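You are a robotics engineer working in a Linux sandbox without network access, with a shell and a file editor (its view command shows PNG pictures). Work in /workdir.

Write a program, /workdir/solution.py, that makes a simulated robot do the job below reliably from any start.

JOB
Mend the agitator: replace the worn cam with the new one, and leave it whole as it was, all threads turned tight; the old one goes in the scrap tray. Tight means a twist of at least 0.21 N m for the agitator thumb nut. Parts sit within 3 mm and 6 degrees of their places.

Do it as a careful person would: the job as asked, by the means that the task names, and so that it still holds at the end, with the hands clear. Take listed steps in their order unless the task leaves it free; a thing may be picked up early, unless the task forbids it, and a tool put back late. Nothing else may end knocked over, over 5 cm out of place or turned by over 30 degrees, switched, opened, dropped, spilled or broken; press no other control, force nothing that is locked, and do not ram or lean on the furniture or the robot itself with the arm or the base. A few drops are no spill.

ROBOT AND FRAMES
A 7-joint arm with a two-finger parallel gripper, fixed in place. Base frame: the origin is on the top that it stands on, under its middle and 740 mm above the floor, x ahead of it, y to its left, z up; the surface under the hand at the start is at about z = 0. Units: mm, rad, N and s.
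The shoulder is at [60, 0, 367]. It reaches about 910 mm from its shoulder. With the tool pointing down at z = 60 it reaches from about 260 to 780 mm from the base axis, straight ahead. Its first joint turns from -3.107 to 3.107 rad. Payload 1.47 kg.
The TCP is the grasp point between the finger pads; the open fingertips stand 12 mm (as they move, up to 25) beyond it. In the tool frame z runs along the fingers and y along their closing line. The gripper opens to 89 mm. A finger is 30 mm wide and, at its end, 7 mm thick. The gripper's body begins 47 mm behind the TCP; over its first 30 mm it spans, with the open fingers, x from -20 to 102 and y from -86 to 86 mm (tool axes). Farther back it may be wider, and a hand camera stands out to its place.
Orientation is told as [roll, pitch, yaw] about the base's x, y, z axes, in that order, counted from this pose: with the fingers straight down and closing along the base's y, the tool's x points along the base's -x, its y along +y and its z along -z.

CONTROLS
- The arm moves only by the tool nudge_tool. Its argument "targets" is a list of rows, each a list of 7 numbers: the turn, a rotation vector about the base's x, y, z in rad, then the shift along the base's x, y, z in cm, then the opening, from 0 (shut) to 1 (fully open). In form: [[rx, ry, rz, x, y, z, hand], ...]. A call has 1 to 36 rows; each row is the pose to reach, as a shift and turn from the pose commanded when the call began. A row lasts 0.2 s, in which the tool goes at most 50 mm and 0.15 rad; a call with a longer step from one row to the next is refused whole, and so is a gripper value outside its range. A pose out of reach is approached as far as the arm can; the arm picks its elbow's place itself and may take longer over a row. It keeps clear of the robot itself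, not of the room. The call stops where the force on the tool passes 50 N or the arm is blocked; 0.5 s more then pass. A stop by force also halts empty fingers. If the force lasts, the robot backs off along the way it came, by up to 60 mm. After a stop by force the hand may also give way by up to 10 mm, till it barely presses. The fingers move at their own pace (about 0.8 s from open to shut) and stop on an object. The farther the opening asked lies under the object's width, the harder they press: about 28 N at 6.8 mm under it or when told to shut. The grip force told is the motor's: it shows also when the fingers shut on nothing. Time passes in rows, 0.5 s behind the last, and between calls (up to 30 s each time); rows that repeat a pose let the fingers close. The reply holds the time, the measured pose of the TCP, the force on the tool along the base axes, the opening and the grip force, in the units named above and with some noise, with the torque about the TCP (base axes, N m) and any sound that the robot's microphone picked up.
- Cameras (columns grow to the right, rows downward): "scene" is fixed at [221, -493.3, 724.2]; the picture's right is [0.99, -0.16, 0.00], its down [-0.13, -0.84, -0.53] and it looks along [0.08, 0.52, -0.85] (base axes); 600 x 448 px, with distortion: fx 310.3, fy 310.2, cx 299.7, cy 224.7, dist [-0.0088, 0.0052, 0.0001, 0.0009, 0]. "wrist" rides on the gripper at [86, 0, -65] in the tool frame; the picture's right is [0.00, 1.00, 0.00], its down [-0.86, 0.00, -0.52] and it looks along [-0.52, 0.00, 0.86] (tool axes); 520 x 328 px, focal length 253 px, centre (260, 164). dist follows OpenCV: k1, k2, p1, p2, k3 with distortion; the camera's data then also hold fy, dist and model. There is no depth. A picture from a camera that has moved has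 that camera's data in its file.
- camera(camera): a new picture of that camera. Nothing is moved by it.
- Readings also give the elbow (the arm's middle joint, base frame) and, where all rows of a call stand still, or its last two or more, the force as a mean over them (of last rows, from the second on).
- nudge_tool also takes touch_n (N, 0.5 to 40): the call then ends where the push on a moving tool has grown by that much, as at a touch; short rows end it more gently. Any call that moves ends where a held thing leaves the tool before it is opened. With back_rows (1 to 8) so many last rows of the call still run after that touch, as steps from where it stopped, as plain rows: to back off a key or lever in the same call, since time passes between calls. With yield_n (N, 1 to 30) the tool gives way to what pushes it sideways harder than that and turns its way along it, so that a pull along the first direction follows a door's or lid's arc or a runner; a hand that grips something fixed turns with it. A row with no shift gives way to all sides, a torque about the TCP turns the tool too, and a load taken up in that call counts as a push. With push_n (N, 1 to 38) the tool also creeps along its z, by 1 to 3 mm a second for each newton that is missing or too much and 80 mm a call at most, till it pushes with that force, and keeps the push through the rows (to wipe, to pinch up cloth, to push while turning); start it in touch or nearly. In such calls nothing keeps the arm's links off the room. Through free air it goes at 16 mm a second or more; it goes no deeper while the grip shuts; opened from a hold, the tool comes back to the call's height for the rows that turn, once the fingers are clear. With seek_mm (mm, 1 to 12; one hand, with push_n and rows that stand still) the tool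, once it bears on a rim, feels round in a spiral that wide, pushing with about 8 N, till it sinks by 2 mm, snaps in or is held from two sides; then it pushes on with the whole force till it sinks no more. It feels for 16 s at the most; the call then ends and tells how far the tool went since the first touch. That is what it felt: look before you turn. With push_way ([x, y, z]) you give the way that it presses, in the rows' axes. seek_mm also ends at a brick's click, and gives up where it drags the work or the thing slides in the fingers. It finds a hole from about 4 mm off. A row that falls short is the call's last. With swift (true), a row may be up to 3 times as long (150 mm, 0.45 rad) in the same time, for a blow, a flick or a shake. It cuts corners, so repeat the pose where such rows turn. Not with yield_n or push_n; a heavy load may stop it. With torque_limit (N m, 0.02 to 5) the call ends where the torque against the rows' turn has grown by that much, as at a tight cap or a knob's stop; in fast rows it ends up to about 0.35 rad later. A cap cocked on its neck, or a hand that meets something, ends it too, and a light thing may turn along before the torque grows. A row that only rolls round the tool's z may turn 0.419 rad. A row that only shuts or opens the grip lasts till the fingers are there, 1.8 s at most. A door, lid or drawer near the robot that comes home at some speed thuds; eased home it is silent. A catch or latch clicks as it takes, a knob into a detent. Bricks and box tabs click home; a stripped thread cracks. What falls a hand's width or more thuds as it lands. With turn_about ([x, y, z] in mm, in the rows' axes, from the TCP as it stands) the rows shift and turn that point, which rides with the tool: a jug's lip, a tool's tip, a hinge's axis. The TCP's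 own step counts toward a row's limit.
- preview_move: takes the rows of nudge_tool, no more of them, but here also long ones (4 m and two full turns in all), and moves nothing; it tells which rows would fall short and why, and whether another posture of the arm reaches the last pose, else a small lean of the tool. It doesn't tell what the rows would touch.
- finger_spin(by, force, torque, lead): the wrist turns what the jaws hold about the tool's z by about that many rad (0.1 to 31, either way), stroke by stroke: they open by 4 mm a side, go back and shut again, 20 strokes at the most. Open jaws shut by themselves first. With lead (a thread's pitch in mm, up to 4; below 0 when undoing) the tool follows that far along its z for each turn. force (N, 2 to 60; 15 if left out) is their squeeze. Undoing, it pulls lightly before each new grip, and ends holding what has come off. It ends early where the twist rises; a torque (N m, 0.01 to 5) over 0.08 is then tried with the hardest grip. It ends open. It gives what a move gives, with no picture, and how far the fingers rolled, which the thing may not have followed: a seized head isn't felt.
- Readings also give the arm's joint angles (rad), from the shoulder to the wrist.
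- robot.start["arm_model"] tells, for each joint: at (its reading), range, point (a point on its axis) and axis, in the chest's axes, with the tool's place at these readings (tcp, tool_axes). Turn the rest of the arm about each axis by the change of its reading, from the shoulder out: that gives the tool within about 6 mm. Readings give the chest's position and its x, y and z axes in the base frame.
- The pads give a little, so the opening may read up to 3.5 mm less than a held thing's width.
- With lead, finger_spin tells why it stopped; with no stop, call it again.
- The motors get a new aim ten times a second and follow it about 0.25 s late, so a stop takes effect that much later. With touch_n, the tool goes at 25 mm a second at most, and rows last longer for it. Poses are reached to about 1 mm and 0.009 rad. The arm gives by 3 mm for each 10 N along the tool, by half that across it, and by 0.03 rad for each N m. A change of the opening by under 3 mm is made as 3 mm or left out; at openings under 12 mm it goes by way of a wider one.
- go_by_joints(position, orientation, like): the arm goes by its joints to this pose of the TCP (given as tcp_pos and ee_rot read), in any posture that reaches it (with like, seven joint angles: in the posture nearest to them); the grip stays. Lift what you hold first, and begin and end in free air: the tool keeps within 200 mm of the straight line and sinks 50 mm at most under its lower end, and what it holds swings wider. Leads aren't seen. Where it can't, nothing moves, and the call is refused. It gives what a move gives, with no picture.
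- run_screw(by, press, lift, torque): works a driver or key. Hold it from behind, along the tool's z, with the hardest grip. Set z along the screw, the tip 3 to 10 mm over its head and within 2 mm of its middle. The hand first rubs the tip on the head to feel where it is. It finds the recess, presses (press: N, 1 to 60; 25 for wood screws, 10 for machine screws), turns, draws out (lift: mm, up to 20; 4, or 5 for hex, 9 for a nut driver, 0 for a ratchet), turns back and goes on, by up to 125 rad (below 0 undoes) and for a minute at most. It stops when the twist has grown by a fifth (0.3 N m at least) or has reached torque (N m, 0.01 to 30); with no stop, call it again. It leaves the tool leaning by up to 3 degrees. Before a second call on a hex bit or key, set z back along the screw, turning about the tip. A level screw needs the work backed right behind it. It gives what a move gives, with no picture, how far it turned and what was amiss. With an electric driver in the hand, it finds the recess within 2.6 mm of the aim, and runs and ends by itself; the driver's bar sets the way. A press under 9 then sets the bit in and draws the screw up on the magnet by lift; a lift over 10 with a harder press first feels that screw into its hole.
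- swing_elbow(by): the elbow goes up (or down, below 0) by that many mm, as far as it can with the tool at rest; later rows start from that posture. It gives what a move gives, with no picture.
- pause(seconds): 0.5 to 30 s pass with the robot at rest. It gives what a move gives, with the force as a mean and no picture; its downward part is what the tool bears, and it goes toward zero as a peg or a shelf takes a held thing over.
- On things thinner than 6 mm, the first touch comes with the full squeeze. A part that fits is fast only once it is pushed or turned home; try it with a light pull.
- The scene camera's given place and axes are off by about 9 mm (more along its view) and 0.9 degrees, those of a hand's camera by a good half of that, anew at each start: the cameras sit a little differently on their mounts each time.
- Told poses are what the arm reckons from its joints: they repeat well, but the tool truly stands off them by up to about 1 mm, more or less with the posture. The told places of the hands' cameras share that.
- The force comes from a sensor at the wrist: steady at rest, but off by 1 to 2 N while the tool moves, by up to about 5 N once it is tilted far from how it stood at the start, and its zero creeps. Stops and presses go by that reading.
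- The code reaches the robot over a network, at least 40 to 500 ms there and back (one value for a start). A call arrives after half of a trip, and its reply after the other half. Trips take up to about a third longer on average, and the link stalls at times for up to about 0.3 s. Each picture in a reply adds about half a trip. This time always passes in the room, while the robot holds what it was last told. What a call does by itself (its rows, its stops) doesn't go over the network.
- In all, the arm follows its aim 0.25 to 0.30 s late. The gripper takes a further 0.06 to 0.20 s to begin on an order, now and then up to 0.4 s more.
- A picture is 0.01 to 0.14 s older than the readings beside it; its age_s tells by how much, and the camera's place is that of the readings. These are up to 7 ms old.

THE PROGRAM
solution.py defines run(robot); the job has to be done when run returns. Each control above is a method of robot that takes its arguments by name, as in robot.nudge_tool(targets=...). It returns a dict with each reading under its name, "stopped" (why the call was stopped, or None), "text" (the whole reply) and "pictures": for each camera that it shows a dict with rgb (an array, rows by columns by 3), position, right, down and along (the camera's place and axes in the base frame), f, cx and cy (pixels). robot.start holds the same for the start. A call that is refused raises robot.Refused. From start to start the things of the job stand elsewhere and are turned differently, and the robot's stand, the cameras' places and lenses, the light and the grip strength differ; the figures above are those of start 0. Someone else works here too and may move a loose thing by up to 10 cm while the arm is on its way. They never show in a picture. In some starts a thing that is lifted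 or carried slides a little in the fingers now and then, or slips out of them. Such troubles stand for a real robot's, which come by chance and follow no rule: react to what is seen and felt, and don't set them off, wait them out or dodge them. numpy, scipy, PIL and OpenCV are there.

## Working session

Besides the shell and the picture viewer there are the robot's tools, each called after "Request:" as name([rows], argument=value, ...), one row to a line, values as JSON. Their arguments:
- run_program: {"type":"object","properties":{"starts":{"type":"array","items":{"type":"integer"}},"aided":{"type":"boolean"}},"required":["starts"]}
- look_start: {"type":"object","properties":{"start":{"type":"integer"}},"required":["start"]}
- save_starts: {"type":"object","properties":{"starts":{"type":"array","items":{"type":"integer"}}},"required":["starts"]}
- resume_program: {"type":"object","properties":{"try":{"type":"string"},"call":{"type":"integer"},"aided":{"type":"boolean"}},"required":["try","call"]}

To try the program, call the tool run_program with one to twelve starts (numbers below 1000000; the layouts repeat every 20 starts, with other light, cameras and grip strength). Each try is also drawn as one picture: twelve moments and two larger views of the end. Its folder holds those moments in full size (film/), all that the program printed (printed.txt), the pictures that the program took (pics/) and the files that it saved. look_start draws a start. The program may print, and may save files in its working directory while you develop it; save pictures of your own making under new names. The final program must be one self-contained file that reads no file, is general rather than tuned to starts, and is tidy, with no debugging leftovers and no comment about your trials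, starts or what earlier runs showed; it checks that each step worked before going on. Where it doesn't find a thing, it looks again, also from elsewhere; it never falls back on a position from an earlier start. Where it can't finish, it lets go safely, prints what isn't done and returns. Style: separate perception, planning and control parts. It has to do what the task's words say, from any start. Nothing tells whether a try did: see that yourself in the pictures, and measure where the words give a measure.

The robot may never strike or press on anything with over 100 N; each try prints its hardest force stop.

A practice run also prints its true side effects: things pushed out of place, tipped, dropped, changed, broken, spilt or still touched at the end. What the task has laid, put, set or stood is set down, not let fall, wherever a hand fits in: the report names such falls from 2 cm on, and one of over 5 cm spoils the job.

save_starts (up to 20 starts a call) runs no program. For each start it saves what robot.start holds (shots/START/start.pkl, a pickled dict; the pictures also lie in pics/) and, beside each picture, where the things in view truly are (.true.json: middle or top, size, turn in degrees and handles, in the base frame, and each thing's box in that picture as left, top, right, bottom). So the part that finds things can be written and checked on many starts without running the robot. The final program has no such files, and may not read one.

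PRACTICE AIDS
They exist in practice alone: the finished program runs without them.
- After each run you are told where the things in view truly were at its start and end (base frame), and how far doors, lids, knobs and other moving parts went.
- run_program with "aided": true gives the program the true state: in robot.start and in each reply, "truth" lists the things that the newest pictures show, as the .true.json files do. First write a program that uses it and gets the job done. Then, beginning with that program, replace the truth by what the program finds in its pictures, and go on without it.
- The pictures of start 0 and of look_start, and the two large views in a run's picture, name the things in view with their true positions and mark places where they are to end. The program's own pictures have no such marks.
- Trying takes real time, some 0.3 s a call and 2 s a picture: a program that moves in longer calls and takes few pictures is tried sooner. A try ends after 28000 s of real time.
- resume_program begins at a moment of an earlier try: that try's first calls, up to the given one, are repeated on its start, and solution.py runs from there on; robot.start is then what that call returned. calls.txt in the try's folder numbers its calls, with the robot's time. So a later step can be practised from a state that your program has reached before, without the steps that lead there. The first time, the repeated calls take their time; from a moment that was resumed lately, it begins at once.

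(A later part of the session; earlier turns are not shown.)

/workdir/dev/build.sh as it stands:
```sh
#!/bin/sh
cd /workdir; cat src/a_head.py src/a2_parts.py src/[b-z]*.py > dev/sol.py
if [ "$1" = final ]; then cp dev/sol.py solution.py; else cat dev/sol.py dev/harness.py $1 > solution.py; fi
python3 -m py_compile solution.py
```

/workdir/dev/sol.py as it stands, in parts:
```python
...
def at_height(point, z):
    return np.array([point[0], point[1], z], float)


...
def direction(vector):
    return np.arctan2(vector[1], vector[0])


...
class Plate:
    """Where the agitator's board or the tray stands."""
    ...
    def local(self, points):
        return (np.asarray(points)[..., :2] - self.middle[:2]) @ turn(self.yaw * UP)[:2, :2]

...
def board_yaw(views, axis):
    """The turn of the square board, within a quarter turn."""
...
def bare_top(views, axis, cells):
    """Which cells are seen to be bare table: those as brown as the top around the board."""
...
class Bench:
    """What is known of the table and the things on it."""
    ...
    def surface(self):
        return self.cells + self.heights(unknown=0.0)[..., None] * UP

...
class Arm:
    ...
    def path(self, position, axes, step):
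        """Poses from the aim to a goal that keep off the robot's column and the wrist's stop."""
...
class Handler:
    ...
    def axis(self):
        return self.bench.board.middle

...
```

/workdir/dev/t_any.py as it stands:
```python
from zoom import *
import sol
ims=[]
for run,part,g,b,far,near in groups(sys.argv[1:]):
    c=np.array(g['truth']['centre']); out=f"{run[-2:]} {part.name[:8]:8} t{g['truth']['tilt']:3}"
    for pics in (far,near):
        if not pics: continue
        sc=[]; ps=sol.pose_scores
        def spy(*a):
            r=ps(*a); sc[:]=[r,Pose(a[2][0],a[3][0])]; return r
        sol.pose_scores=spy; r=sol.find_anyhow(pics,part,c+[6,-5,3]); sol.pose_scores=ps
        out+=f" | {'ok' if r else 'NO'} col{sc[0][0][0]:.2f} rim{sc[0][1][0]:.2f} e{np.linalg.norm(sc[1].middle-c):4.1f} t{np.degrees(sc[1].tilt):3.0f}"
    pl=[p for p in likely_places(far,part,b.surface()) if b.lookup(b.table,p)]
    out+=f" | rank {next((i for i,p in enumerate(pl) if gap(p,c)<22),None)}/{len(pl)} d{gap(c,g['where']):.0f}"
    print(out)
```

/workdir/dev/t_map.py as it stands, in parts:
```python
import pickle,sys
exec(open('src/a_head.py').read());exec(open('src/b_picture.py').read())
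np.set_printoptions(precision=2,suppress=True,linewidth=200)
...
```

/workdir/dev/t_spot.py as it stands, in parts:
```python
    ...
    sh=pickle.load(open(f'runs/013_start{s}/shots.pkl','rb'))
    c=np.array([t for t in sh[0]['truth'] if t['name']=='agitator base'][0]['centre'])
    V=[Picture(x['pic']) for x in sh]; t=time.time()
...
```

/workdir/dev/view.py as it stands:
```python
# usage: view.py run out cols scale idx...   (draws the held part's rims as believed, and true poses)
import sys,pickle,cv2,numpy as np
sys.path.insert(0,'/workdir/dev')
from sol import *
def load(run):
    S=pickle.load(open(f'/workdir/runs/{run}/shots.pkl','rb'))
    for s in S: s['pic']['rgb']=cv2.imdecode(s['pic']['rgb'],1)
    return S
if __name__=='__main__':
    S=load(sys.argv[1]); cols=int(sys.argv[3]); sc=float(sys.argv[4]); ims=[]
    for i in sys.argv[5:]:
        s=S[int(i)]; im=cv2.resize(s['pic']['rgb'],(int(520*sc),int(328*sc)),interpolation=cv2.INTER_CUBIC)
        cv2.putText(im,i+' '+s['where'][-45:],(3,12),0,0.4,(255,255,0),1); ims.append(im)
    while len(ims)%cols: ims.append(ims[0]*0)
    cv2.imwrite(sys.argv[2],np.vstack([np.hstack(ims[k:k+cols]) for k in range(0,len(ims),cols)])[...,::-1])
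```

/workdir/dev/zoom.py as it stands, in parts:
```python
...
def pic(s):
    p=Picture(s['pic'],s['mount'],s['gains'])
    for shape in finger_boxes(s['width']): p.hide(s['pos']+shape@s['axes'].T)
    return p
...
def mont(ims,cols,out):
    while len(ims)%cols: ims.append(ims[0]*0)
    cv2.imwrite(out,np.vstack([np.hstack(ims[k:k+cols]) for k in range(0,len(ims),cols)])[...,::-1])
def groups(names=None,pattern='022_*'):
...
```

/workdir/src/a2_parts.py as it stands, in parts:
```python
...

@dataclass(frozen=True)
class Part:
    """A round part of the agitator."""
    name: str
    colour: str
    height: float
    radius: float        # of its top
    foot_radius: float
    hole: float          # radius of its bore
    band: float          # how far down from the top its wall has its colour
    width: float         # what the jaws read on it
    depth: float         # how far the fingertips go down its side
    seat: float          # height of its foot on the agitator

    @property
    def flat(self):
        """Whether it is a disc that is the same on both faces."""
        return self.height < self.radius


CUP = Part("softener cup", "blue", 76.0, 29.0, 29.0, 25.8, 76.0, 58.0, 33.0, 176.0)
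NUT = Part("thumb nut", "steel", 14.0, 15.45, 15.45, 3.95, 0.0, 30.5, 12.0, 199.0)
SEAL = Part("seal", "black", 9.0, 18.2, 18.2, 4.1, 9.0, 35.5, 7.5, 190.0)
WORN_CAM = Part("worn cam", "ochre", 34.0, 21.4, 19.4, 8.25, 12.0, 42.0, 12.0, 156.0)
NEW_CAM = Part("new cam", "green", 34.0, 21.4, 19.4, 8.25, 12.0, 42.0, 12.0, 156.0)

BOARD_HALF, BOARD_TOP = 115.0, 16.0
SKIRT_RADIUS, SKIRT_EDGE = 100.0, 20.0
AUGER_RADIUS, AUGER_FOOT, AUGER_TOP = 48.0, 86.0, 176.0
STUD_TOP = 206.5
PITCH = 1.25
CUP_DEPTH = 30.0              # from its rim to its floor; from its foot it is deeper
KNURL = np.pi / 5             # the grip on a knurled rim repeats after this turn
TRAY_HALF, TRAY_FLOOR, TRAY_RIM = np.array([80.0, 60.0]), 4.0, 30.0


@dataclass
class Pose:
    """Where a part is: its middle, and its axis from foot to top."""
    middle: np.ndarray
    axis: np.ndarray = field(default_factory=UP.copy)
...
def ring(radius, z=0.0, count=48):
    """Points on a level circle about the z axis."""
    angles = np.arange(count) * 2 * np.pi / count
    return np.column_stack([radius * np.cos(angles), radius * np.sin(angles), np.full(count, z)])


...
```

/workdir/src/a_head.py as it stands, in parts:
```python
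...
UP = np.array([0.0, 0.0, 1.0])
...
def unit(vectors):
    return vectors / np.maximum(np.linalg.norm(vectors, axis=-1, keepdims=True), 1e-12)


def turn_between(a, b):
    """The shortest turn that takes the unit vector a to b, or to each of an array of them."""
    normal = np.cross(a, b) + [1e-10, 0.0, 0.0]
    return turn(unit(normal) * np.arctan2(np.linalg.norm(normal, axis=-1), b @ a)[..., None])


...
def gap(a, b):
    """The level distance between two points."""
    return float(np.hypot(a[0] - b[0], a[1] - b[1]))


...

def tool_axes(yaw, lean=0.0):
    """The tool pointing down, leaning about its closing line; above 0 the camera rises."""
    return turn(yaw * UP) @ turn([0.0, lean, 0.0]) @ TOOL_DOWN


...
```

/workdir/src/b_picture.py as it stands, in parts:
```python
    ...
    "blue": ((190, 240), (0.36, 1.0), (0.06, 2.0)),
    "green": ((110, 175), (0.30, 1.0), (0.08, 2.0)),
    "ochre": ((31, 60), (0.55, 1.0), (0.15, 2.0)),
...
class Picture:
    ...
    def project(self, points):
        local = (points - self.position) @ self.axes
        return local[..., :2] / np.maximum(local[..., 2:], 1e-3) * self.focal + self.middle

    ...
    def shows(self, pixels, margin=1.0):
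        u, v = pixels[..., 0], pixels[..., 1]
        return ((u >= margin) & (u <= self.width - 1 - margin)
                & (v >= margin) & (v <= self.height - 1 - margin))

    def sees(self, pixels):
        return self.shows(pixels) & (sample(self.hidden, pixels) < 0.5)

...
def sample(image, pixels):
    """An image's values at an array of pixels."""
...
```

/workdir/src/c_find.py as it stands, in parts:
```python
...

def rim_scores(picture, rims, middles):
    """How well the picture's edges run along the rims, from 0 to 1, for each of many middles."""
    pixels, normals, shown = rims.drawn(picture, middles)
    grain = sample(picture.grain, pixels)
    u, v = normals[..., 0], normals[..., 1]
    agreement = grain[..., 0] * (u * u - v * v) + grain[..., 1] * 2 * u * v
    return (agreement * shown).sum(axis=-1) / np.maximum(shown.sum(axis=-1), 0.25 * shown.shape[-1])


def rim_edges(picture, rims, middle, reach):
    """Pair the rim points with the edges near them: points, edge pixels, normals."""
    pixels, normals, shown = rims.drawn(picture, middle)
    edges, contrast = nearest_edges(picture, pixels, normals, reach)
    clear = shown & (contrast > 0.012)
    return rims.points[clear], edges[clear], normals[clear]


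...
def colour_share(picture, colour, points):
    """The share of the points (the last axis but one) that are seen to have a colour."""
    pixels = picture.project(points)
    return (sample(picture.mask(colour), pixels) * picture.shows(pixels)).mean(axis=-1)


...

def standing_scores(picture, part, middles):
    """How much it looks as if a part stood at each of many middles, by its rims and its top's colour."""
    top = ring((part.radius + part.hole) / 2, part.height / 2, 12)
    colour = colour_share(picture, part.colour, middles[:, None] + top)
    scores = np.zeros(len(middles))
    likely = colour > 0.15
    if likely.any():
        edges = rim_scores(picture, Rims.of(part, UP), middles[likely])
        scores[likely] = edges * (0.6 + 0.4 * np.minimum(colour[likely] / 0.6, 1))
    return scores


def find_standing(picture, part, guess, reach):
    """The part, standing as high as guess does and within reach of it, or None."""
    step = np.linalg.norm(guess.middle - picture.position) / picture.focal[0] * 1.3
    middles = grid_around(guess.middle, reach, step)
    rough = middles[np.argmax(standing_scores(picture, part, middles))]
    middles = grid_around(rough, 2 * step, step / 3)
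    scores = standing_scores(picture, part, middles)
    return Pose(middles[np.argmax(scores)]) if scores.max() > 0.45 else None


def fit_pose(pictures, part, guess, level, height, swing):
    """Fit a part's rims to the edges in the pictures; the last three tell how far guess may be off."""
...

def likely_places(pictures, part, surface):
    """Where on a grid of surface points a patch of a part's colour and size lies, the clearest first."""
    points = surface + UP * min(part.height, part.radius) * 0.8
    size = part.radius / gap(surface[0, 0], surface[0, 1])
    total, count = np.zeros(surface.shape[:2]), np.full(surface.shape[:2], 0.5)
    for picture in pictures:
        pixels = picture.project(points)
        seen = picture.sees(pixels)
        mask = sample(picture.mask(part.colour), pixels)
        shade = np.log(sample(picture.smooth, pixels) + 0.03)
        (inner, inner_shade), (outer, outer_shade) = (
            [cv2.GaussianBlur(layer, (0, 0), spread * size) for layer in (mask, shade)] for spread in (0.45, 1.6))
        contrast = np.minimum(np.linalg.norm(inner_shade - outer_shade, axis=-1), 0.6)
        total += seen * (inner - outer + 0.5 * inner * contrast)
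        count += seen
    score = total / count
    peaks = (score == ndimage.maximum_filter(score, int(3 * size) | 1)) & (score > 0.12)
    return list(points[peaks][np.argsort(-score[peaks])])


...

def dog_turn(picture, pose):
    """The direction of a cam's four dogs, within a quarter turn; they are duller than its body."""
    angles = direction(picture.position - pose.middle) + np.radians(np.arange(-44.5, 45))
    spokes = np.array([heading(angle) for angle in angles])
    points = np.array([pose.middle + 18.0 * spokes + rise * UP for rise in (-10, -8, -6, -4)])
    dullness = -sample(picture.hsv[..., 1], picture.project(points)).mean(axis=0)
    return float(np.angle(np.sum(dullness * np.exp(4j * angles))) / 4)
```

```bash
cd /workdir/dev && (python3 t_any.py 'softener cup' 'worn cam' 'new cam' | sort -k2,2 -s) 
```

```text
22 new cam  t 86 | NO col0.52 rim0.39 e 2.0 t 89 | ok col0.90 rim0.89 e 0.7 t 87 | rank 0/1 d296
23 new cam  t 86 | NO col0.35 rim0.41 e 3.4 t 87 | ok col0.95 rim0.78 e 1.0 t 87 | rank 0/1 d316
25 new cam  t 86 | NO col0.43 rim0.36 e 6.9 t 82 | ok col0.97 rim0.86 e 2.1 t 87 | rank 0/2 d263
27 new cam  t 84 | ok col0.76 rim0.68 e 4.6 t 85 | ok col0.94 rim0.78 e 2.1 t 84 | rank 0/1 d175
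29 new cam  t  0 | ok col0.92 rim0.90 e 1.2 t  1 | ok col0.97 rim0.95 e 0.8 t  1 | rank 0/1 d14
32 new cam  t  9 | ok col0.72 rim0.79 e 1.4 t 13 | ok col0.81 rim0.85 e 0.6 t 10 | rank 0/1 d116
20 softener t 90 | ok col0.58 rim0.50 e 2.0 t 89 | ok col0.95 rim0.68 e 0.7 t 90 | rank 0/1 d237
21 softener t  0 | ok col0.50 rim0.61 e 2.4 t179 | ok col0.77 rim0.97 e 1.6 t  1 | rank 0/1 d272
22 softener t180 | ok col0.70 rim0.88 e 6.8 t172 | ok col0.77 rim0.94 e 2.5 t  3 | rank 0/1 d159
23 softener t 90 | ok col0.57 rim0.54 e 2.8 t 89 | ok col0.98 rim0.79 e 1.2 t 90 | rank 0/1 d310
25 softener t 90 | NO col0.48 rim0.52 e 2.7 t 91 | ok col0.80 rim0.64 e 0.9 t 91 | rank None/2 d268
26 softener t  0 | ok col0.90 rim0.92 e 1.5 t  0 | ok col0.93 rim0.97 e 0.9 t  0 | rank 0/1 d85
27 softener t113 | ok col0.60 rim0.47 e 4.5 t 65 | ok col0.95 rim0.70 e 1.1 t 67 | rank 0/1 d264
28 softener t 90 | ok col0.55 rim0.53 e 2.5 t 89 | ok col0.91 rim0.72 e 0.9 t 90 | rank None/1 d284
30 softener t 90 | ok col0.58 rim0.54 e 2.2 t 89 | ok col0.94 rim0.73 e 0.3 t 90 | rank 0/1 d239
31 softener t  0 | ok col0.88 rim0.93 e 0.5 t  0 | ok col0.91 rim0.98 e 0.4 t  0 | rank 0/1 d131
32 softener t 90 | ok col0.57 rim0.53 e 1.9 t 89 | ok col0.87 rim0.76 e 0.6 t 90 | rank 0/1 d237
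20 worn cam t 86 | NO col0.47 rim0.35 e 1.6 t 84 | rank 0/1 d343
22 worn cam t180 | ok col0.57 rim0.57 e 5.9 t172 | ok col0.86 rim0.95 e 0.9 t177 | rank 0/4 d226
23 worn cam t  0 | ok col0.96 rim0.86 e 1.8 t  2 | ok col0.97 rim0.92 e 0.9 t  2 | rank 0/1 d64
25 worn cam t180 | ok col0.81 rim0.87 e 1.3 t179 | ok col0.96 rim0.93 e 0.5 t178 | rank 0/1 d82
26 worn cam t  0 | ok col0.99 rim0.94 e 1.0 t  1 | ok col0.99 rim0.97 e 1.8 t  2 | rank 0/1 d188
27 worn cam t 84 | NO col0.59 rim0.39 e 4.8 t 87 | ok col0.99 rim0.86 e 1.4 t 85 | rank 0/1 d231
28 worn cam t 84 | NO col0.32 rim0.55 e 4.6 t 83 | rank 0/1 d271
29 worn cam t 86 | ok col0.67 rim0.42 e 0.8 t 88 | ok col0.99 rim0.77 e 0.4 t 87 | rank 0/1 d212
30 worn cam t 84 | ok col0.67 rim0.45 e 2.0 t 84 | ok col0.99 rim0.76 e 1.3 t 84 | rank 0/1 d251
31 worn cam t  0 | NO col0.31 rim0.25 e37.9 t  1 | rank 0/1 d507
32 worn cam t 84 | ok col0.52 rim0.41 e 5.2 t 84 | ok col0.99 rim0.90 e 0.5 t 85 | rank 0/1 d417
```

```bash
cd /workdir && python3 - <<'E'
import re
s=open('src/c_find.py').read()
a=s.index('@dataclass\nclass Rims'); b=s.index('def rim_scores')
s=s[:a]+'''@dataclass
class Rims:
    """Points on the edges of a round thing, from its middle, with the faces that meet there.

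    Points that have no face lie on its wall, which shows as an edge where it is seen edge on.
    """
    points: np.ndarray
    tangents: np.ndarray
    faces: np.ndarray
    walls: np.ndarray

    @classmethod
    def round(cls, edges, count):
        """edges: (radius, height over the middle, end: +1 top, -1 foot or 0 wall, is it an outer edge)."""
        rows = []
        for radius, height, end, outer in edges:
            spokes = ring(1.0, 0.0, count if radius > 10 else count // 2)
            ups = np.tile(UP, (len(spokes), 1))
            rows.append([spokes * radius + UP * height, np.cross(UP, spokes) if end else ups,
                         end * ups, spokes if outer else end * ups])
        return cls(*(np.vstack(column) for column in zip(*rows)))

    @classmethod
    def of(cls, part, axis, count=32, wall=()):
        """The rims of a part, for one axis or an array of them, and its wall at some shares of its height."""
        half = part.height / 2
        rims = cls.round([(part.radius, half, 1, True), (part.hole, half, 1, False),
                          (part.foot_radius, -half, -1, True), (part.hole, -half, -1, False)]
                         + [(part.radius, half - share * part.band, 0, True) for share in wall], count)
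        frames = np.swapaxes(turn_between(UP, axis), -1, -2)
        return cls(*(column @ frames for column in vars(rims).values()))

    def drawn(self, picture, middles):
        """The rims' pixels, their normals and which of them show, for one middle or an array of them."""
        points = np.asarray(middles)[..., None, :] + self.points
        sight = unit(picture.position - points)
        face, wall = np.sum(sight * self.faces, -1), np.sum(sight * self.walls, -1)
        facing = np.where(self.faces.any(axis=-1), (face > 0.15) | (wall > 0.25), np.abs(wall) < 0.2)
        pixels = picture.project(points)
        along = unit(picture.project(points + 0.1 * self.tangents) - pixels)
        return pixels, along[..., ::-1] * [1, -1], facing & picture.shows(pixels)


'''+s[b:]
a=s.index('def standing_scores'); b=s.index('def find_standing')
s=s[:a]+'''def standing_scores(picture, part, middles):
    """How much it looks as if a part stood at each of many middles, by its rims and its top's colour."""
    top = ring((part.radius + part.hole) / 2, part.height / 2, 12)
    colour = np.minimum(colour_share(picture, part.colour, middles[:, None] + top) / 0.6, 1)
    return rim_scores(picture, Rims.of(part, UP), middles) * (0.7 + 0.3 * colour)


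'''+s[b:]
a=s.index('def likely_places'); b=s.index('def dog_turn')
s=s[:a]+'''def patch_scores(picture, part, middles):
    """How much a patch of a part's colour and size stands out on all sides, at each of many middles."""
    inner = middles[:, None] + ring(0.3 * min(part.radius, part.height), 0.0, 6)
    outer = middles[:, None] + ring(np.hypot(part.radius, part.height / 2) + 7.0, 0.0, 12)
    inside, outside = (np.log(sample(picture.smooth, picture.project(points)) + 0.03) for points in (inner, outer))
    contrast = np.linalg.norm(outside - inside.mean(axis=1, keepdims=True), axis=-1)
    return colour_share(picture, part.colour, inner) * np.minimum(np.percentile(contrast, 20, axis=1), 0.5)


def likely_places(pictures, part, surface):
    """The points over a surface that look most like a part: as a patch of colour, or as a ring."""
    places = []
    for scores, rise in ((patch_scores, min(part.height, part.radius)), (standing_scores, part.height / 2)):
        middles = surface + rise * UP
        seen = [picture.sees(picture.project(middles)) for picture in pictures]
        total = np.zeros(len(middles))
        for picture, these in zip(pictures, seen):
            total[these] += scores(picture, part, middles[these])
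        total /= np.sum(seen, axis=0) + 0.5
        places += spread_out(middles, np.where(total > 0.08, -total, np.inf), 2 * part.radius, 5)
    costs, places = np.array([cost for cost, _ in places]), np.array([place for _, place in places])
    return [place for _, place in spread_out(places, costs, part.radius, 10)]


def pose_scores(pictures, part, middles, axes):
    """How well each of many poses of a part fits the pictures, by its rims and its colour; 1 at best."""
    top = part.height / 2
    skin = np.vstack([ring((part.radius + part.hole) / 2, top, 16)]
                     + [ring(part.radius - 2, top - part.band * share, 16) for share in (0.2, 0.8)])
    points = middles[:, None] + skin @ np.swapaxes(turn_between(UP, axes), 1, 2)
    rims = Rims.of(part, axes, 32, (0.25, 0.5, 0.75))
    return np.mean([colour_share(picture, part.colour, points) * (0.25 + 0.75 * rim_scores(picture, rims, middles))
                    for picture in pictures], axis=0)


def find_anyhow(pictures, part, place):
    """The score and the pose of a part that may lie in any way near a place: the best tries are varied."""
    pictures = [picture for picture in pictures if picture.sees(picture.project(place))] or pictures
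    random, reach = np.random.default_rng(0), np.array([20.0, 20.0, 15.0]) + part.height / 5
    poses = np.c_[random.uniform(-reach, reach, (3000, 3)), random.normal(size=(3000, 3))]
    for spread in (5.0, 4.0, 3.0, 2.0, 1.5, 1.0, 0.7, 0.5, 0.3):
        poses = np.c_[np.clip(poses[:, :3], -reach, reach), unit(poses[:, 3:])]
        best = poses[np.argsort(-pose_scores(pictures, part, place + poses[:, :3], poses[:, 3:]))[:40]]
        varied = np.repeat(best, 15, axis=0) + random.normal(size=(600, 6)) * spread * np.repeat([1, 0.07], 3)
        varied[::4, 3:] *= -1
        poses = np.vstack([best, varied])
    pose = fit_pose(pictures, part, Pose(place + best[0, :3], best[0, 3:]), 1.0, 1.0, 0.05)
    return pose_scores(pictures, part, pose.middle[None], pose.axis[None])[0], pose


'''+s[b:]
open('src/c_find.py','w').write(s)
s=open('src/a_head.py').read()
s=s.replace('''def tool_axes(''','''def spread_out(points, costs, distance, count):
    """Up to count of the cheapest points that lie a distance apart, as (cost, point)."""
    costs, chosen = np.array(costs, float), []
    while len(chosen) < count and np.isfinite(costs).any():
        best = np.argmin(costs)
        chosen.append((costs[best], points[best]))
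        costs[np.linalg.norm((points - points[best])[:, :2], axis=1) < distance] = np.inf
    return chosen


def tool_axes(''')
open('src/a_head.py','w').write(s)
s=open('src/a2_parts.py').read()
s=s.replace('15.45, 3.95, 0.0,','15.45, 3.95, 14.0,')
open('src/a2_parts.py','w').write(s)
s=open('src/b_picture.py').read()
s=s.replace('"green": ((110, 175), (0.30, 1.0)','"green": ((110, 175), (0.18, 1.0)')
open('src/b_picture.py','w').write(s)
E
dev/build.sh; cat > dev/t_any.py <<'E'
from zoom import *
import time
for run,part,g,b,far,near in groups(sys.argv[1:]):
    c=np.array(g['truth']['centre']); out=f"{run[-2:]} {part.name[:5]:5} t{g['truth']['tilt']:3}"
    if near:
        t0=time.time(); sc,po=find_anyhow(near,part,c+[6,-5,3])
        out+=f" | near {sc:.2f} e{np.linalg.norm(po.middle-c):4.1f} t{np.degrees(po.tilt):3.0f} {time.time()-t0:.1f}s"
    t0=time.time(); pl=likely_places(far,part,b.surface()[b.table]); out+=f' {time.time()-t0:.1f}s |'
    for p in pl:
        sc,po=find_anyhow(far,part,p); out+=f" {sc:.2f}{'*' if gap(po.middle,c)<10 else '?' if gap(p,c)<25 else 'k' if any(gap(po.middle,q.middle)<20 for q in b.poses.values()) else ''}"
    print(out,flush=True)
E
cd dev; python3 t_any.py 'thumb nut' > /tmp/a.txt & python3 t_any.py seal > /tmp/b.txt; wait; cat /tmp/a.txt /tmp/b.txt
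```

```text
20 thumb t180 | near 0.82 e 0.7 t  4 1.2s 1.6s | 0.85* 0.82* 0.46 0.46 0.41 0.53 0.63k 0.42 0.53
21 thumb t 90 | near 0.57 e 0.7 t 90 1.1s 1.6s | 0.47 0.55* 0.51 0.39 0.62k 0.27 0.65 0.41k
22 thumb t180 | near 0.78 e 2.1 t 18 1.1s 1.5s | 0.86* 0.48 0.39 0.37 0.33 0.28 0.33 0.46
23 thumb t  0 | near 0.77 e 2.3 t 14 1.2s 1.5s | 0.84* 0.59k 0.45 0.45 0.45 0.25 0.59 0.49
25 thumb t180 | near 0.79 e 0.7 t  2 1.1s 1.5s | 0.84* 0.42 0.45 0.58k 0.43 0.28 0.39
26 thumb t158 | near 0.71 e 2.5 t 26 1.1s 1.6s | 0.68* 0.52 0.43 0.60k 0.50 0.43 0.27 0.58 0.64 0.44
27 thumb t180 | near 0.80 e 4.2 t 22 1.1s 1.6s | 0.81* 0.84* 0.44 0.50 0.57k 0.45 0.27 0.65 0.65 0.66
28 thumb t  9 | near 0.73 e 0.9 t  9 1.1s 1.8s | 0.72* 0.52 0.52 0.63k 0.45 0.27 0.49 0.60 0.61
29 thumb t 90 | near 0.67 e 0.7 t 89 1.1s 1.7s | 0.57* 0.46 0.40 0.47 0.62k 0.36 0.33 0.62k 0.51
30 thumb t  0 | near 0.85 e 0.9 t  3 1.0s 1.7s | 0.85* 0.85* 0.48 0.63k 0.59 0.45 0.44 0.50 0.60
31 thumb t180 | near 0.77 e 1.3 t  7 1.0s 1.5s | 0.79* 0.68k 0.56 0.51 0.57 0.39 0.63 0.66 0.35
32 thumb t161 | near 0.75 e 0.4 t159 1.0s 1.6s | 0.63k 0.64* 0.64* 0.38 0.47 0.40 0.62 0.23 0.69 0.63
20 seal  t  0 | near 0.67 e 0.5 t  3 1.1s 1.6s | 0.62* 0.23 0.31k 0.52 0.42 0.39 0.15 0.09
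21 seal  t 90 | near 0.63 e 1.5 t 90 1.1s 1.6s | 0.55* 0.33 0.54 0.55 0.22 0.16 0.09k 0.14k
22 seal  t 31 | near 0.74 e 0.9 t 30 1.1s 1.6s | 0.72* 0.39 0.44 0.39 0.33k 0.38 0.05 0.04 0.11
23 seal  t166 | near 0.71 e 0.5 t 16 1.1s 1.5s | 0.65* 0.32k 0.31 0.10k 0.42 0.33 0.07 0.25
25 seal  t 18 | near 0.65 e 1.3 t 14 1.0s 1.5s | 0.63* 0.23 0.08k 0.17 0.45 0.67 0.67 0.02k 0.68
26 seal  t  0 | near 0.78 e 1.2 t179 1.0s 1.6s | 0.70* 0.37k 0.42 0.70 0.68 0.12k 0.22 0.33k
27 seal  t 90 | near 0.71 e 1.4 t 90 1.1s 1.7s | 0.59* 0.20 0.26k 0.72 0.67 0.71 0.48 0.06k 0.72
28 seal  t  0 | near 0.82 e 1.2 t178 1.1s 1.6s | 0.81* 0.30 0.15 0.29 0.55 0.38 0.05k 0.18k 0.55
29 seal  t  0 | near 0.65 e 1.2 t167 1.1s 1.7s | 0.68* 0.28 0.71 0.71 0.71 0.07 0.71 0.01
30 seal  t  0 | near 0.70 e 1.4 t165 1.1s 1.5s | 0.78* 0.57 0.40k 0.14 0.69 0.69 0.69 0.68 0.59
31 seal  t 23 | near 0.78 e 0.5 t 19 1.1s 1.5s | 0.65* 0.26 0.40 0.35 0.44 0.44 0.25k 0.09 0.20k
32 seal  t180 | near 0.70 e 0.8 t 16 1.2s 1.6s | 0.60* 0.53 0.46 0.40 0.69 0.69 0.12k 0.62 0.21
```

```bash
cd /workdir && python3 - <<'E'
s=open('src/c_find.py').read()
s=s.replace('''        face, wall = np.sum(sight * self.faces, -1), np.sum(sight * self.walls, -1)
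        facing = np.where(self.faces.any(axis=-1), (face > 0.15) | (wall > 0.25), np.abs(wall) < 0.2)
''','''        face, wall, run = (np.sum(sight * way, -1) for way in (self.faces, self.walls, self.tangents))
        facing = np.where(self.faces.any(axis=-1), (face > 0.15) | (wall > 0.25), (abs(wall) < 0.2) & (abs(run) < 0.6))
''')
a=s.index('def rim_scores'); b=s.index('def rim_edges')
s=s[:a]+'''def rim_scores(picture, rims, middles):
    """How well the picture's edges run along the rims, up to 1, for each of many middles.

    All directions of the rims count alike, so that straight edges alone score nothing.
    """
    pixels, normals, shown = rims.drawn(picture, middles)
    doubled = (normals @ [1, 1j]) ** 2
    usual = (doubled * shown).sum(axis=-1, keepdims=True) / (shown.sum(axis=-1, keepdims=True) + 1)
    weights = shown * (1 - (doubled * usual.conj()).real)
    agreement = (doubled * (sample(picture.grain, pixels) @ [1, -1j])).real
    return (agreement * weights).sum(axis=-1) / np.maximum(weights.sum(axis=-1), 24.0)


'''+s[b:]
open('src/c_find.py','w').write(s)
E
dev/build.sh; cd dev; python3 t_any.py 'thumb nut' > /tmp/a.txt & python3 t_any.py seal > /tmp/b.txt; wait; cat /tmp/a.txt /tmp/b.txt;  python3 t_any.py 'softener cup' 'new cam' > /tmp/a.txt & python3 t_any.py 'worn cam' > /tmp/b.txt; wait; cat /tmp/a.txt /tmp/b.txt
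```

```text
20 thumb t180 | near 0.96 e 0.8 t  1 1.3s 1.7s | 0.91* 0.91* 0.45 0.55 0.45 0.41 0.69k 0.46 0.48
21 thumb t 90 | near 0.60 e 0.6 t 90 1.2s 1.8s | 0.39 0.57* 0.47 0.37 0.66k 0.28 0.34 0.55
22 thumb t180 | near 0.97 e 0.3 t  1 1.2s 1.7s | 0.91* 0.42 0.34k 0.32 0.37 0.28 0.30 0.43
23 thumb t  0 | near 0.97 e 0.9 t178 1.2s 1.7s | 0.87* 0.61k 0.45 0.40 0.45 0.27 0.61 0.57
25 thumb t180 | near 0.98 e 1.0 t  1 1.2s 1.7s | 0.89* 0.44 0.48 0.59k 0.41 0.31 0.36
26 thumb t158 | near 0.81 e 1.3 t157 1.3s 1.9s | 0.75* 0.44 0.47 0.64k 0.44 0.44 0.26 0.53 0.61 0.55
27 thumb t180 | near 0.94 e 1.7 t177 1.3s 1.9s | 0.91* 0.91* 0.43 0.54 0.56k 0.39 0.27 0.63 0.76 0.57
28 thumb t  9 | near 0.84 e 0.8 t171 1.2s 1.9s | 0.79* 0.50 0.45 0.64k 0.42 0.27 0.54 0.44 0.28
29 thumb t 90 | near 0.79 e 0.7 t 91 1.2s 2.0s | 0.64* 0.34 0.39 0.47 0.64k 0.34 0.63k 0.39 0.55
30 thumb t  0 | near 0.96 e 0.9 t  1 1.2s 1.8s | 0.91* 0.91* 0.50 0.66k 0.49 0.41 0.49 0.42 0.55
31 thumb t180 | near 0.95 e 0.8 t  2 1.2s 1.8s | 0.87* 0.68k 0.47 0.42 0.50 0.41 0.73 0.63
32 thumb t161 | near 0.83 e 0.6 t159 1.2s 1.7s | 0.64k 0.65* 0.65* 0.37 0.50 0.33 0.26 0.56 0.67 0.36
20 seal  t  0 | near 0.78 e 0.7 t  4 1.3s 1.8s | 0.66* 0.27 0.48 0.35k 0.53 0.60 0.13 0.20k
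21 seal  t 90 | near 0.67 e 1.6 t 90 1.2s 1.9s | 0.61* 0.29 0.52 0.53 0.22 0.19 0.10k 0.12k 0.10
22 seal  t 31 | near 0.84 e 0.4 t153 1.2s 1.9s | 0.72* 0.39 0.37 0.28 0.36k 0.28 0.06 0.05k 0.10
23 seal  t166 | near 0.78 e 0.5 t 13 1.2s 1.8s | 0.74* 0.32k 0.39 0.42 0.11k 0.41 0.07 0.05
25 seal  t 18 | near 0.92 e 1.0 t  5 1.2s 1.9s | 0.63* 0.30 0.07k 0.49 0.41 0.45 0.18 0.02k 0.42
26 seal  t  0 | near 0.88 e 1.3 t  1 1.2s 1.8s | 0.79* 0.38k 0.44 0.43 0.39 0.11 0.25 0.33k
27 seal  t 90 | near 0.76 e 1.4 t 90 1.3s 1.9s | 0.61* 0.18 0.29k 0.52 0.44 0.58 0.42 0.07k 0.59
28 seal  t  0 | near 0.89 e 1.2 t180 1.2s 1.9s | 0.82* 0.27 0.15 0.29 0.43 0.40 0.06k 0.23k 0.25
29 seal  t  0 | near 0.84 e 1.3 t  1 1.2s 1.9s | 0.72* 0.27 0.62 0.61 0.57 0.05k 0.60 0.01
30 seal  t  0 | near 0.89 e 0.6 t179 1.2s 1.7s | 0.78* 0.56 0.44k 0.13 0.44 0.46 0.39 0.40 0.59
31 seal  t 23 | near 0.91 e 1.3 t162 1.2s 1.8s | 0.65* 0.28 0.41 0.46 0.34 0.39 0.24k 0.09k 0.16k
32 seal  t180 | near 0.85 e 1.3 t178 1.2s 1.9s | 0.70* 0.53 0.40 0.43 0.44 0.48 0.14k 0.62 0.21
20 softe t 90 | near 0.90 e 0.7 t 90 1.5s 2.1s | 0.75* 0.75* 0.00 0.00 0.00 0.75* 0.00 0.70*
21 softe t  0 | near 0.75 e 1.5 t  1 1.4s 2.3s | 0.76* 0.68 0.00 0.00 0.00 0.00
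22 softe t180 | near 0.77 e 0.5 t  1 1.4s 2.4s | 0.65* 0.58* 0.00 0.00 0.00 0.00
22 new c t 86 | near 0.77 e 1.7 t 86 1.2s 1.8s | 0.64* 0.00 0.00 0.00 0.00
23 softe t 90 | near 0.79 e13.9 t100 1.4s 2.1s | 0.75* 0.76* 0.76* 0.00 0.02 0.00 0.00
23 new c t 86 | near 0.82 e 0.9 t 87 1.1s 1.4s | 0.60* 0.00 0.00 0.00k 0.00
25 softe t 90 | near 0.72 e 0.9 t 91 1.3s 2.4s | 0.63* 0.63* 0.00 0.00 0.62* 0.27 0.00
25 new c t 86 | near 0.88 e 3.3 t 86 1.2s 1.7s | 0.51* 0.00k 0.00k 0.51* 0.00 0.00
26 softe t  0 | near 0.95 e 0.8 t  0 1.4s 2.0s | 0.89* 0.00 0.00 0.00 0.00 0.83* 0.69
27 softe t113 | near 0.87 e 1.2 t 67 1.4s 2.4s | 0.65 0.69* 0.00 0.00 0.00 0.00 0.77*
27 new c t 84 | near 0.82 e 2.1 t 84 1.2s 1.9s | 0.64* 0.00 0.00 0.00 0.00
28 softe t 90 | near 0.83 e 1.0 t 90 1.4s 2.3s | 0.74* 0.74* 0.41 0.04 0.00 0.74* 0.00
29 new c t  0 | near 0.97 e 0.7 t  0 1.1s 1.7s | 0.93* 0.00 0.00 0.00 0.00
30 softe t 90 | near 0.93 e 0.4 t 90 1.3s 2.1s | 0.76* 0.77* 0.00 0.75* 0.00 0.00 0.00
31 softe t  0 | near 0.94 e 0.5 t  0 1.3s 2.1s | 0.90* 0.02 0.90* 0.00 0.00 0.00
32 softe t 90 | near 0.84 e 0.6 t 90 1.4s 2.2s | 0.75* 0.74* 0.00 0.00 0.00 0.00
32 new c t  9 | near 0.89 e 0.6 t 10 1.1s 1.7s | 0.83* 0.00 0.00 0.00 0.00
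20 worn  t 86 1.8s | 0.48* 0.00 0.00 0.00 0.00 0.59*
22 worn  t180 | near 0.88 e 0.7 t178 1.2s 1.8s | 0.78* 0.30 0.37 0.00 0.00 0.00k 0.17 0.00k
23 worn  t  0 | near 0.94 e 0.7 t  1 1.2s 1.7s | 0.89* 0.00 0.00 0.00 0.00
25 worn  t180 | near 0.94 e 0.7 t178 1.3s 1.9s | 0.83* 0.00 0.00 0.00 0.00
26 worn  t  0 | near 0.98 e 1.8 t  1 1.2s 1.7s | 0.95* 0.00 0.00 0.00k 0.00
27 worn  t 84 | near 0.90 e 1.4 t 85 1.1s 1.7s | 0.69* 0.00 0.00 0.00 0.00
28 worn  t 84 1.9s | 0.38* 0.28* 0.00 0.00 0.00 0.00
29 worn  t 86 | near 0.84 e 0.4 t 87 1.2s 1.8s | 0.68* 0.68* 0.00k 0.00k 0.00 0.00
30 worn  t 84 | near 0.84 e 1.8 t 84 1.2s 1.7s | 0.78* 0.78* 0.00 0.00 0.00 0.00
31 worn  t  0 1.6s | 0.78? 0.76 0.00 0.00 0.00
32 worn  t 84 | near 0.93 e 0.8 t 85 1.2s 1.7s | 0.62? 0.71 0.00 0.00 0.00k 0.00
```

```bash
cd /workdir && cat > dev/t_fp.py <<'E'
from zoom import *
rng=np.random.default_rng(1)
for run,part,g,b,far,near in groups(sys.argv[2:]):
    if not near: continue
    c=np.array(g['truth']['centre']); out=f"{run[-2:]} {part.name[:5]:5} t{g['truth']['tilt']:3}"
    if sys.argv[1]=='fp':
        S=b.surface()[b.table]+UP*8; d=np.linalg.norm((S-c)[:,:2],axis=1)
        ok=(d>55)&np.all([p.sees(p.project(S)) for p in near],axis=0)&(S[:,2]>12)
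        if not ok.any(): continue
        for p in rng.choice(S[ok],5):
            sc,po=find_anyhow(near,part,p); out+=f" {sc:.2f}/{np.degrees(po.tilt):.0f}{'k' if any(gap(po.middle,q.middle)<30 for q in b.poses.values()) else ''}"
    else:
        if g['truth']['tilt'] in (0,180): continue
        for k in range(5):
            sc,po=find_anyhow(near,part,c+rng.uniform(-1,1,3)*[1,1,.6]*(8+part.height/5)); out+=f" {sc:.2f}/{np.linalg.norm(po.middle-c):.1f}/{np.degrees(direction(po.axis)):.0f}"
    print(out,flush=True)
E
cd dev; python3 t_fp.py fp 'thumb nut' seal > /tmp/a.txt & python3 t_fp.py rep > /tmp/b.txt; wait; cat /tmp/a.txt; echo; cat /tmp/b.txt
```

```text
20 thumb t180 0.33/112 0.26/124 0.33/117 0.37/116 0.32/124
20 seal  t  0 0.02/62 0.03/97 0.17/110 0.04/49 0.00/63
21 thumb t 90 0.48/94 0.44/109 0.40/68 0.36/62 0.36/120
21 seal  t 90 0.23/76 0.23/74 0.24/76 0.20/85 0.20/85
22 thumb t180 0.32/134 0.32/138 0.34/126 0.31/125 0.32/140
22 seal  t 31 0.09/114 0.08/114 0.00/73 0.15/55 0.04/115
23 seal  t166 0.15/90 0.06/125 0.09/105 0.13/88 0.15/61
25 seal  t 18 0.03/67 0.00/61 0.01/63 0.00/59 0.01/101
26 thumb t158 0.44/113 0.45/111 0.45/101 0.40/106 0.46/77
27 thumb t180 0.46/62 0.38/72 0.46/63 0.46/62 0.44/117
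27 seal  t 90 0.16/72 0.15/88 0.24/117 0.14/88 0.13/91k
28 thumb t  9 0.45/108 0.46/119 0.40/120 0.41/82 0.22/62
29 thumb t 90 0.39/81 0.41/117 0.17/74 0.43/43 0.39/81
29 seal  t  0 0.09/112 0.07/114 0.10/67 0.06/84 0.09/112
30 thumb t  0 0.46/117 0.38/65 0.37/77 0.42/124 0.49/56
31 thumb t180 0.45/89 0.40/109 0.44/96 0.45/67 0.41/64
31 seal  t 23 0.11/150k 0.23/98 0.06/110 0.05/85 0.26/110
32 thumb t161 0.47/86 0.42/87 0.40/109 0.40/97 0.43/88

20 softe t 90 0.90/0.7/132 0.90/0.8/132 0.90/0.8/132 0.90/0.7/132 0.90/0.7/132
21 thumb t 90 0.60/0.7/-173 0.60/0.6/-173 0.60/0.7/-173 0.60/0.6/-173 0.60/0.7/-173
21 seal  t 90 0.67/1.6/167 0.67/1.5/167 0.67/1.5/167 0.67/1.6/167 0.67/1.6/167
22 seal  t 31 0.84/0.5/-90 0.84/0.5/-91 0.84/0.7/-91 0.84/0.4/91 0.84/0.4/-90
22 new c t 86 0.88/2.1/38 0.83/12.3/38 0.81/1.2/39 0.84/0.7/39 0.81/2.5/39
23 softe t 90 0.80/2.8/136 0.77/1.5/136 0.77/1.4/136 0.76/1.2/136 0.77/1.5/136
23 seal  t166 0.78/0.4/-168 0.78/0.4/-176 0.78/0.4/-174 0.78/0.4/4 0.78/0.4/-174
23 new c t 86 0.82/1.0/28 0.82/0.9/28 0.82/0.9/28 0.82/1.0/28 0.82/0.9/28
25 softe t 90 0.71/0.9/93 0.72/0.9/93 0.72/0.9/93 0.72/0.9/93 0.72/0.9/93
25 seal  t 18 0.92/1.1/-82 0.92/1.2/-58 0.91/1.1/97 0.91/1.0/-82 0.91/1.1/-80
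25 new c t 86 0.74/10.2/92 0.87/2.0/90 0.87/1.6/90 0.88/3.0/90 0.88/2.8/90
26 thumb t158 0.80/1.5/151 0.81/1.5/153 0.81/1.6/-24 0.81/1.3/152 0.81/1.7/-27
27 softe t113 0.82/1.4/29 0.87/1.2/-151 0.87/1.1/-151 0.82/1.2/29 0.87/1.1/-151
27 seal  t 90 0.76/1.5/-128 0.76/1.4/-128 0.76/1.4/-128 0.76/1.4/-128 0.76/1.5/-128
27 worn  t 84 0.90/1.4/21 0.90/1.4/21 0.90/1.4/21 0.90/1.4/21 0.90/1.4/21
27 new c t 84 0.82/2.1/-113 0.82/2.1/-113 0.82/2.1/-113 0.82/2.1/-113 0.82/2.1/-113
28 softe t 90 0.83/0.3/-49 0.83/0.9/-49 0.83/0.8/-49 0.83/0.8/-49 0.83/1.1/-50
28 thumb t  9 0.83/0.9/63 0.84/0.8/65 0.83/0.8/-119 0.84/0.8/47 0.84/0.8/-124
29 thumb t 90 0.77/0.7/-100 0.79/0.7/80 0.77/0.7/-100 0.79/0.7/80 0.78/0.8/80
29 worn  t 86 0.81/0.3/17 0.82/0.4/16 0.84/0.3/17 0.84/0.4/17 0.82/0.2/17
30 softe t 90 0.93/0.4/-27 0.93/0.2/-27 0.93/0.3/-27 0.93/0.3/-27 0.93/0.3/-27
30 worn  t 84 0.84/1.4/-137 0.83/1.1/-137 0.84/1.1/-137 0.84/1.4/-137 0.84/1.9/-137
31 seal  t 23 0.91/2.1/-138 0.91/2.2/-139 0.91/1.8/-132 0.91/1.9/-136 0.91/1.3/-135
32 softe t 90 0.84/0.6/-8 0.84/0.6/-8 0.84/0.7/-8 0.84/0.6/-8 0.84/0.6/-8
32 thumb t161 0.83/0.5/74 0.83/0.5/72 0.83/0.6/73 0.83/0.6/73 0.83/0.5/-107
32 worn  t 84 0.93/0.7/146 0.93/0.5/146 0.93/0.6/146 0.93/0.7/146 0.93/0.5/146
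32 new c t  9 0.89/0.5/-51 0.89/0.5/-51 0.89/0.5/-55 0.89/0.5/-53 0.90/0.5/-59
```

```bash
cd /workdir/dev && cat > t_ext.py <<'E'
from zoom import *
ims=[]
for d in sorted(glob.glob('/workdir/runs/022_*')+glob.glob('/workdir/runs/021_*')+glob.glob('/workdir/runs/015_*')+glob.glob('/workdir/runs/014_*')):
    run=os.path.basename(d); S=load(run)
    views=[pic(dict(s,mount=S[9]['mount'],gains=S[9]['gains'])) for s in S[:8]]
    t=[t for t in S[1]['truth'] if t['name']=='agitator base'][0]; axis=at_height(t['centre'],0)
    b=Bench(Plate(axis,board_yaw(views,axis))); bare=bare_top(views,axis,b.cells)
    loc=b.board.local(b.cells[bare])
    print(run,np.round(np.degrees(b.board.yaw)),loc.min(0).round(),loc.max(0).round(),np.percentile(loc,[.3,99.7],axis=0).round().ravel(),b.board.local(np.zeros(2)).round())
    ims.append(np.repeat(cv2.resize((bare*255).astype(np.uint8).T[::-1],(180,180))[...,None],3,2))
mont(ims,7,'v.png')
E
python3 t_ext.py
```

```text
014_start5 -1.0 [-723. -447.] [712. 518.] [-715. -426.  704.  477.] [-454. -326.]
014_start6 -45.0 [-721. -438.] [714. 463.] [-714. -428.  707.  460.] [-260. -318.]
015_start0 0.0 [-445. -715.] [465. 725.] [-430. -710.  460.  715.] [-318.  160.]
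015_start1 0.0 [-435. -710.] [475. 715.] [-430. -700.  455.  710.] [-268. -490.]
015_start10 -45.0 [-718. -438.] [714. 484.] [-711. -431.  711.  460.] [-260. -318.]
015_start11 -45.0 [-721. -442.] [714. 463.] [-714. -431.  707.  456.] [-260. -218.]
015_start12 0.0 [-440. -715.] [485. 725.] [-425. -710.  465.  715.] [-318.  260.]
015_start15 0.0 [-435. -710.] [465. 725.] [-425. -700.  460.  720.] [-168.  260.]
015_start2 0.0 [-630. -710.] [460. 725.] [-590. -705.  460.  715.] [-318.  560.]
015_start3 0.0 [-710. -460.] [730. 445.] [-705. -455.  715.  430.] [-490.  268.]
015_start4 -45.0 [-435. -711.] [463. 718.] [-428. -704.  460.  714.] [-318. -339.]
015_start7 0.0 [-720. -430.] [710. 465.] [-715. -425.  705.  460.] [-460. -318.]
015_start8 -45.0 [-431. -711.] [463. 714.] [-424. -700.  456.  711.] [-218. -540.]
015_start9 0.0 [-720. -440.] [710. 460.] [-710. -430.  705.  460.] [-510. -268.]
021_start4 -45.0 [-435. -711.] [463. 721.] [-428. -704.  460.  714.] [-318. -339.]
022_start20 0.0 [-430. -710.] [465. 720.] [-425. -705.  460.  715.] [-318.  160.]
022_start21 0.0 [-435. -710.] [460. 725.] [-430. -700.  460.  715.] [-268. -490.]
022_start22 0.0 [-435. -710.] [465. 720.] [-430. -705.  460.  710.] [-318.  560.]
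022_start23 0.0 [-710. -465.] [720. 430.] [-705. -460.  715.  425.] [-490.  268.]
022_start25 0.0 [-725. -445.] [710. 465.] [-715. -430.  700.  460.] [-460. -318.]
022_start26 -45.0 [-721. -431.] [704. 463.] [-714. -424.  700.  460.] [-260. -318.]
022_start27 0.0 [-720. -435.] [700. 460.] [-715. -425.  695.  455.] [-460. -318.]
022_start28 -45.0 [-431. -711.] [463. 714.] [-424. -704.  460.  707.] [-218. -540.]
022_start29 0.0 [-720. -445.] [710. 465.] [-715. -430.  700.  455.] [-510. -268.]
022_start30 -45.0 [-721. -435.] [711. 470.] [-714. -428.  707.  460.] [-260. -318.]
022_start31 -45.0 [-721. -431.] [711. 463.] [-714. -424.  707.  460.] [-260. -218.]
022_start32 0.0 [-440. -710.] [480. 725.] [-430. -705.  460.  715.] [-318.  260.]
```

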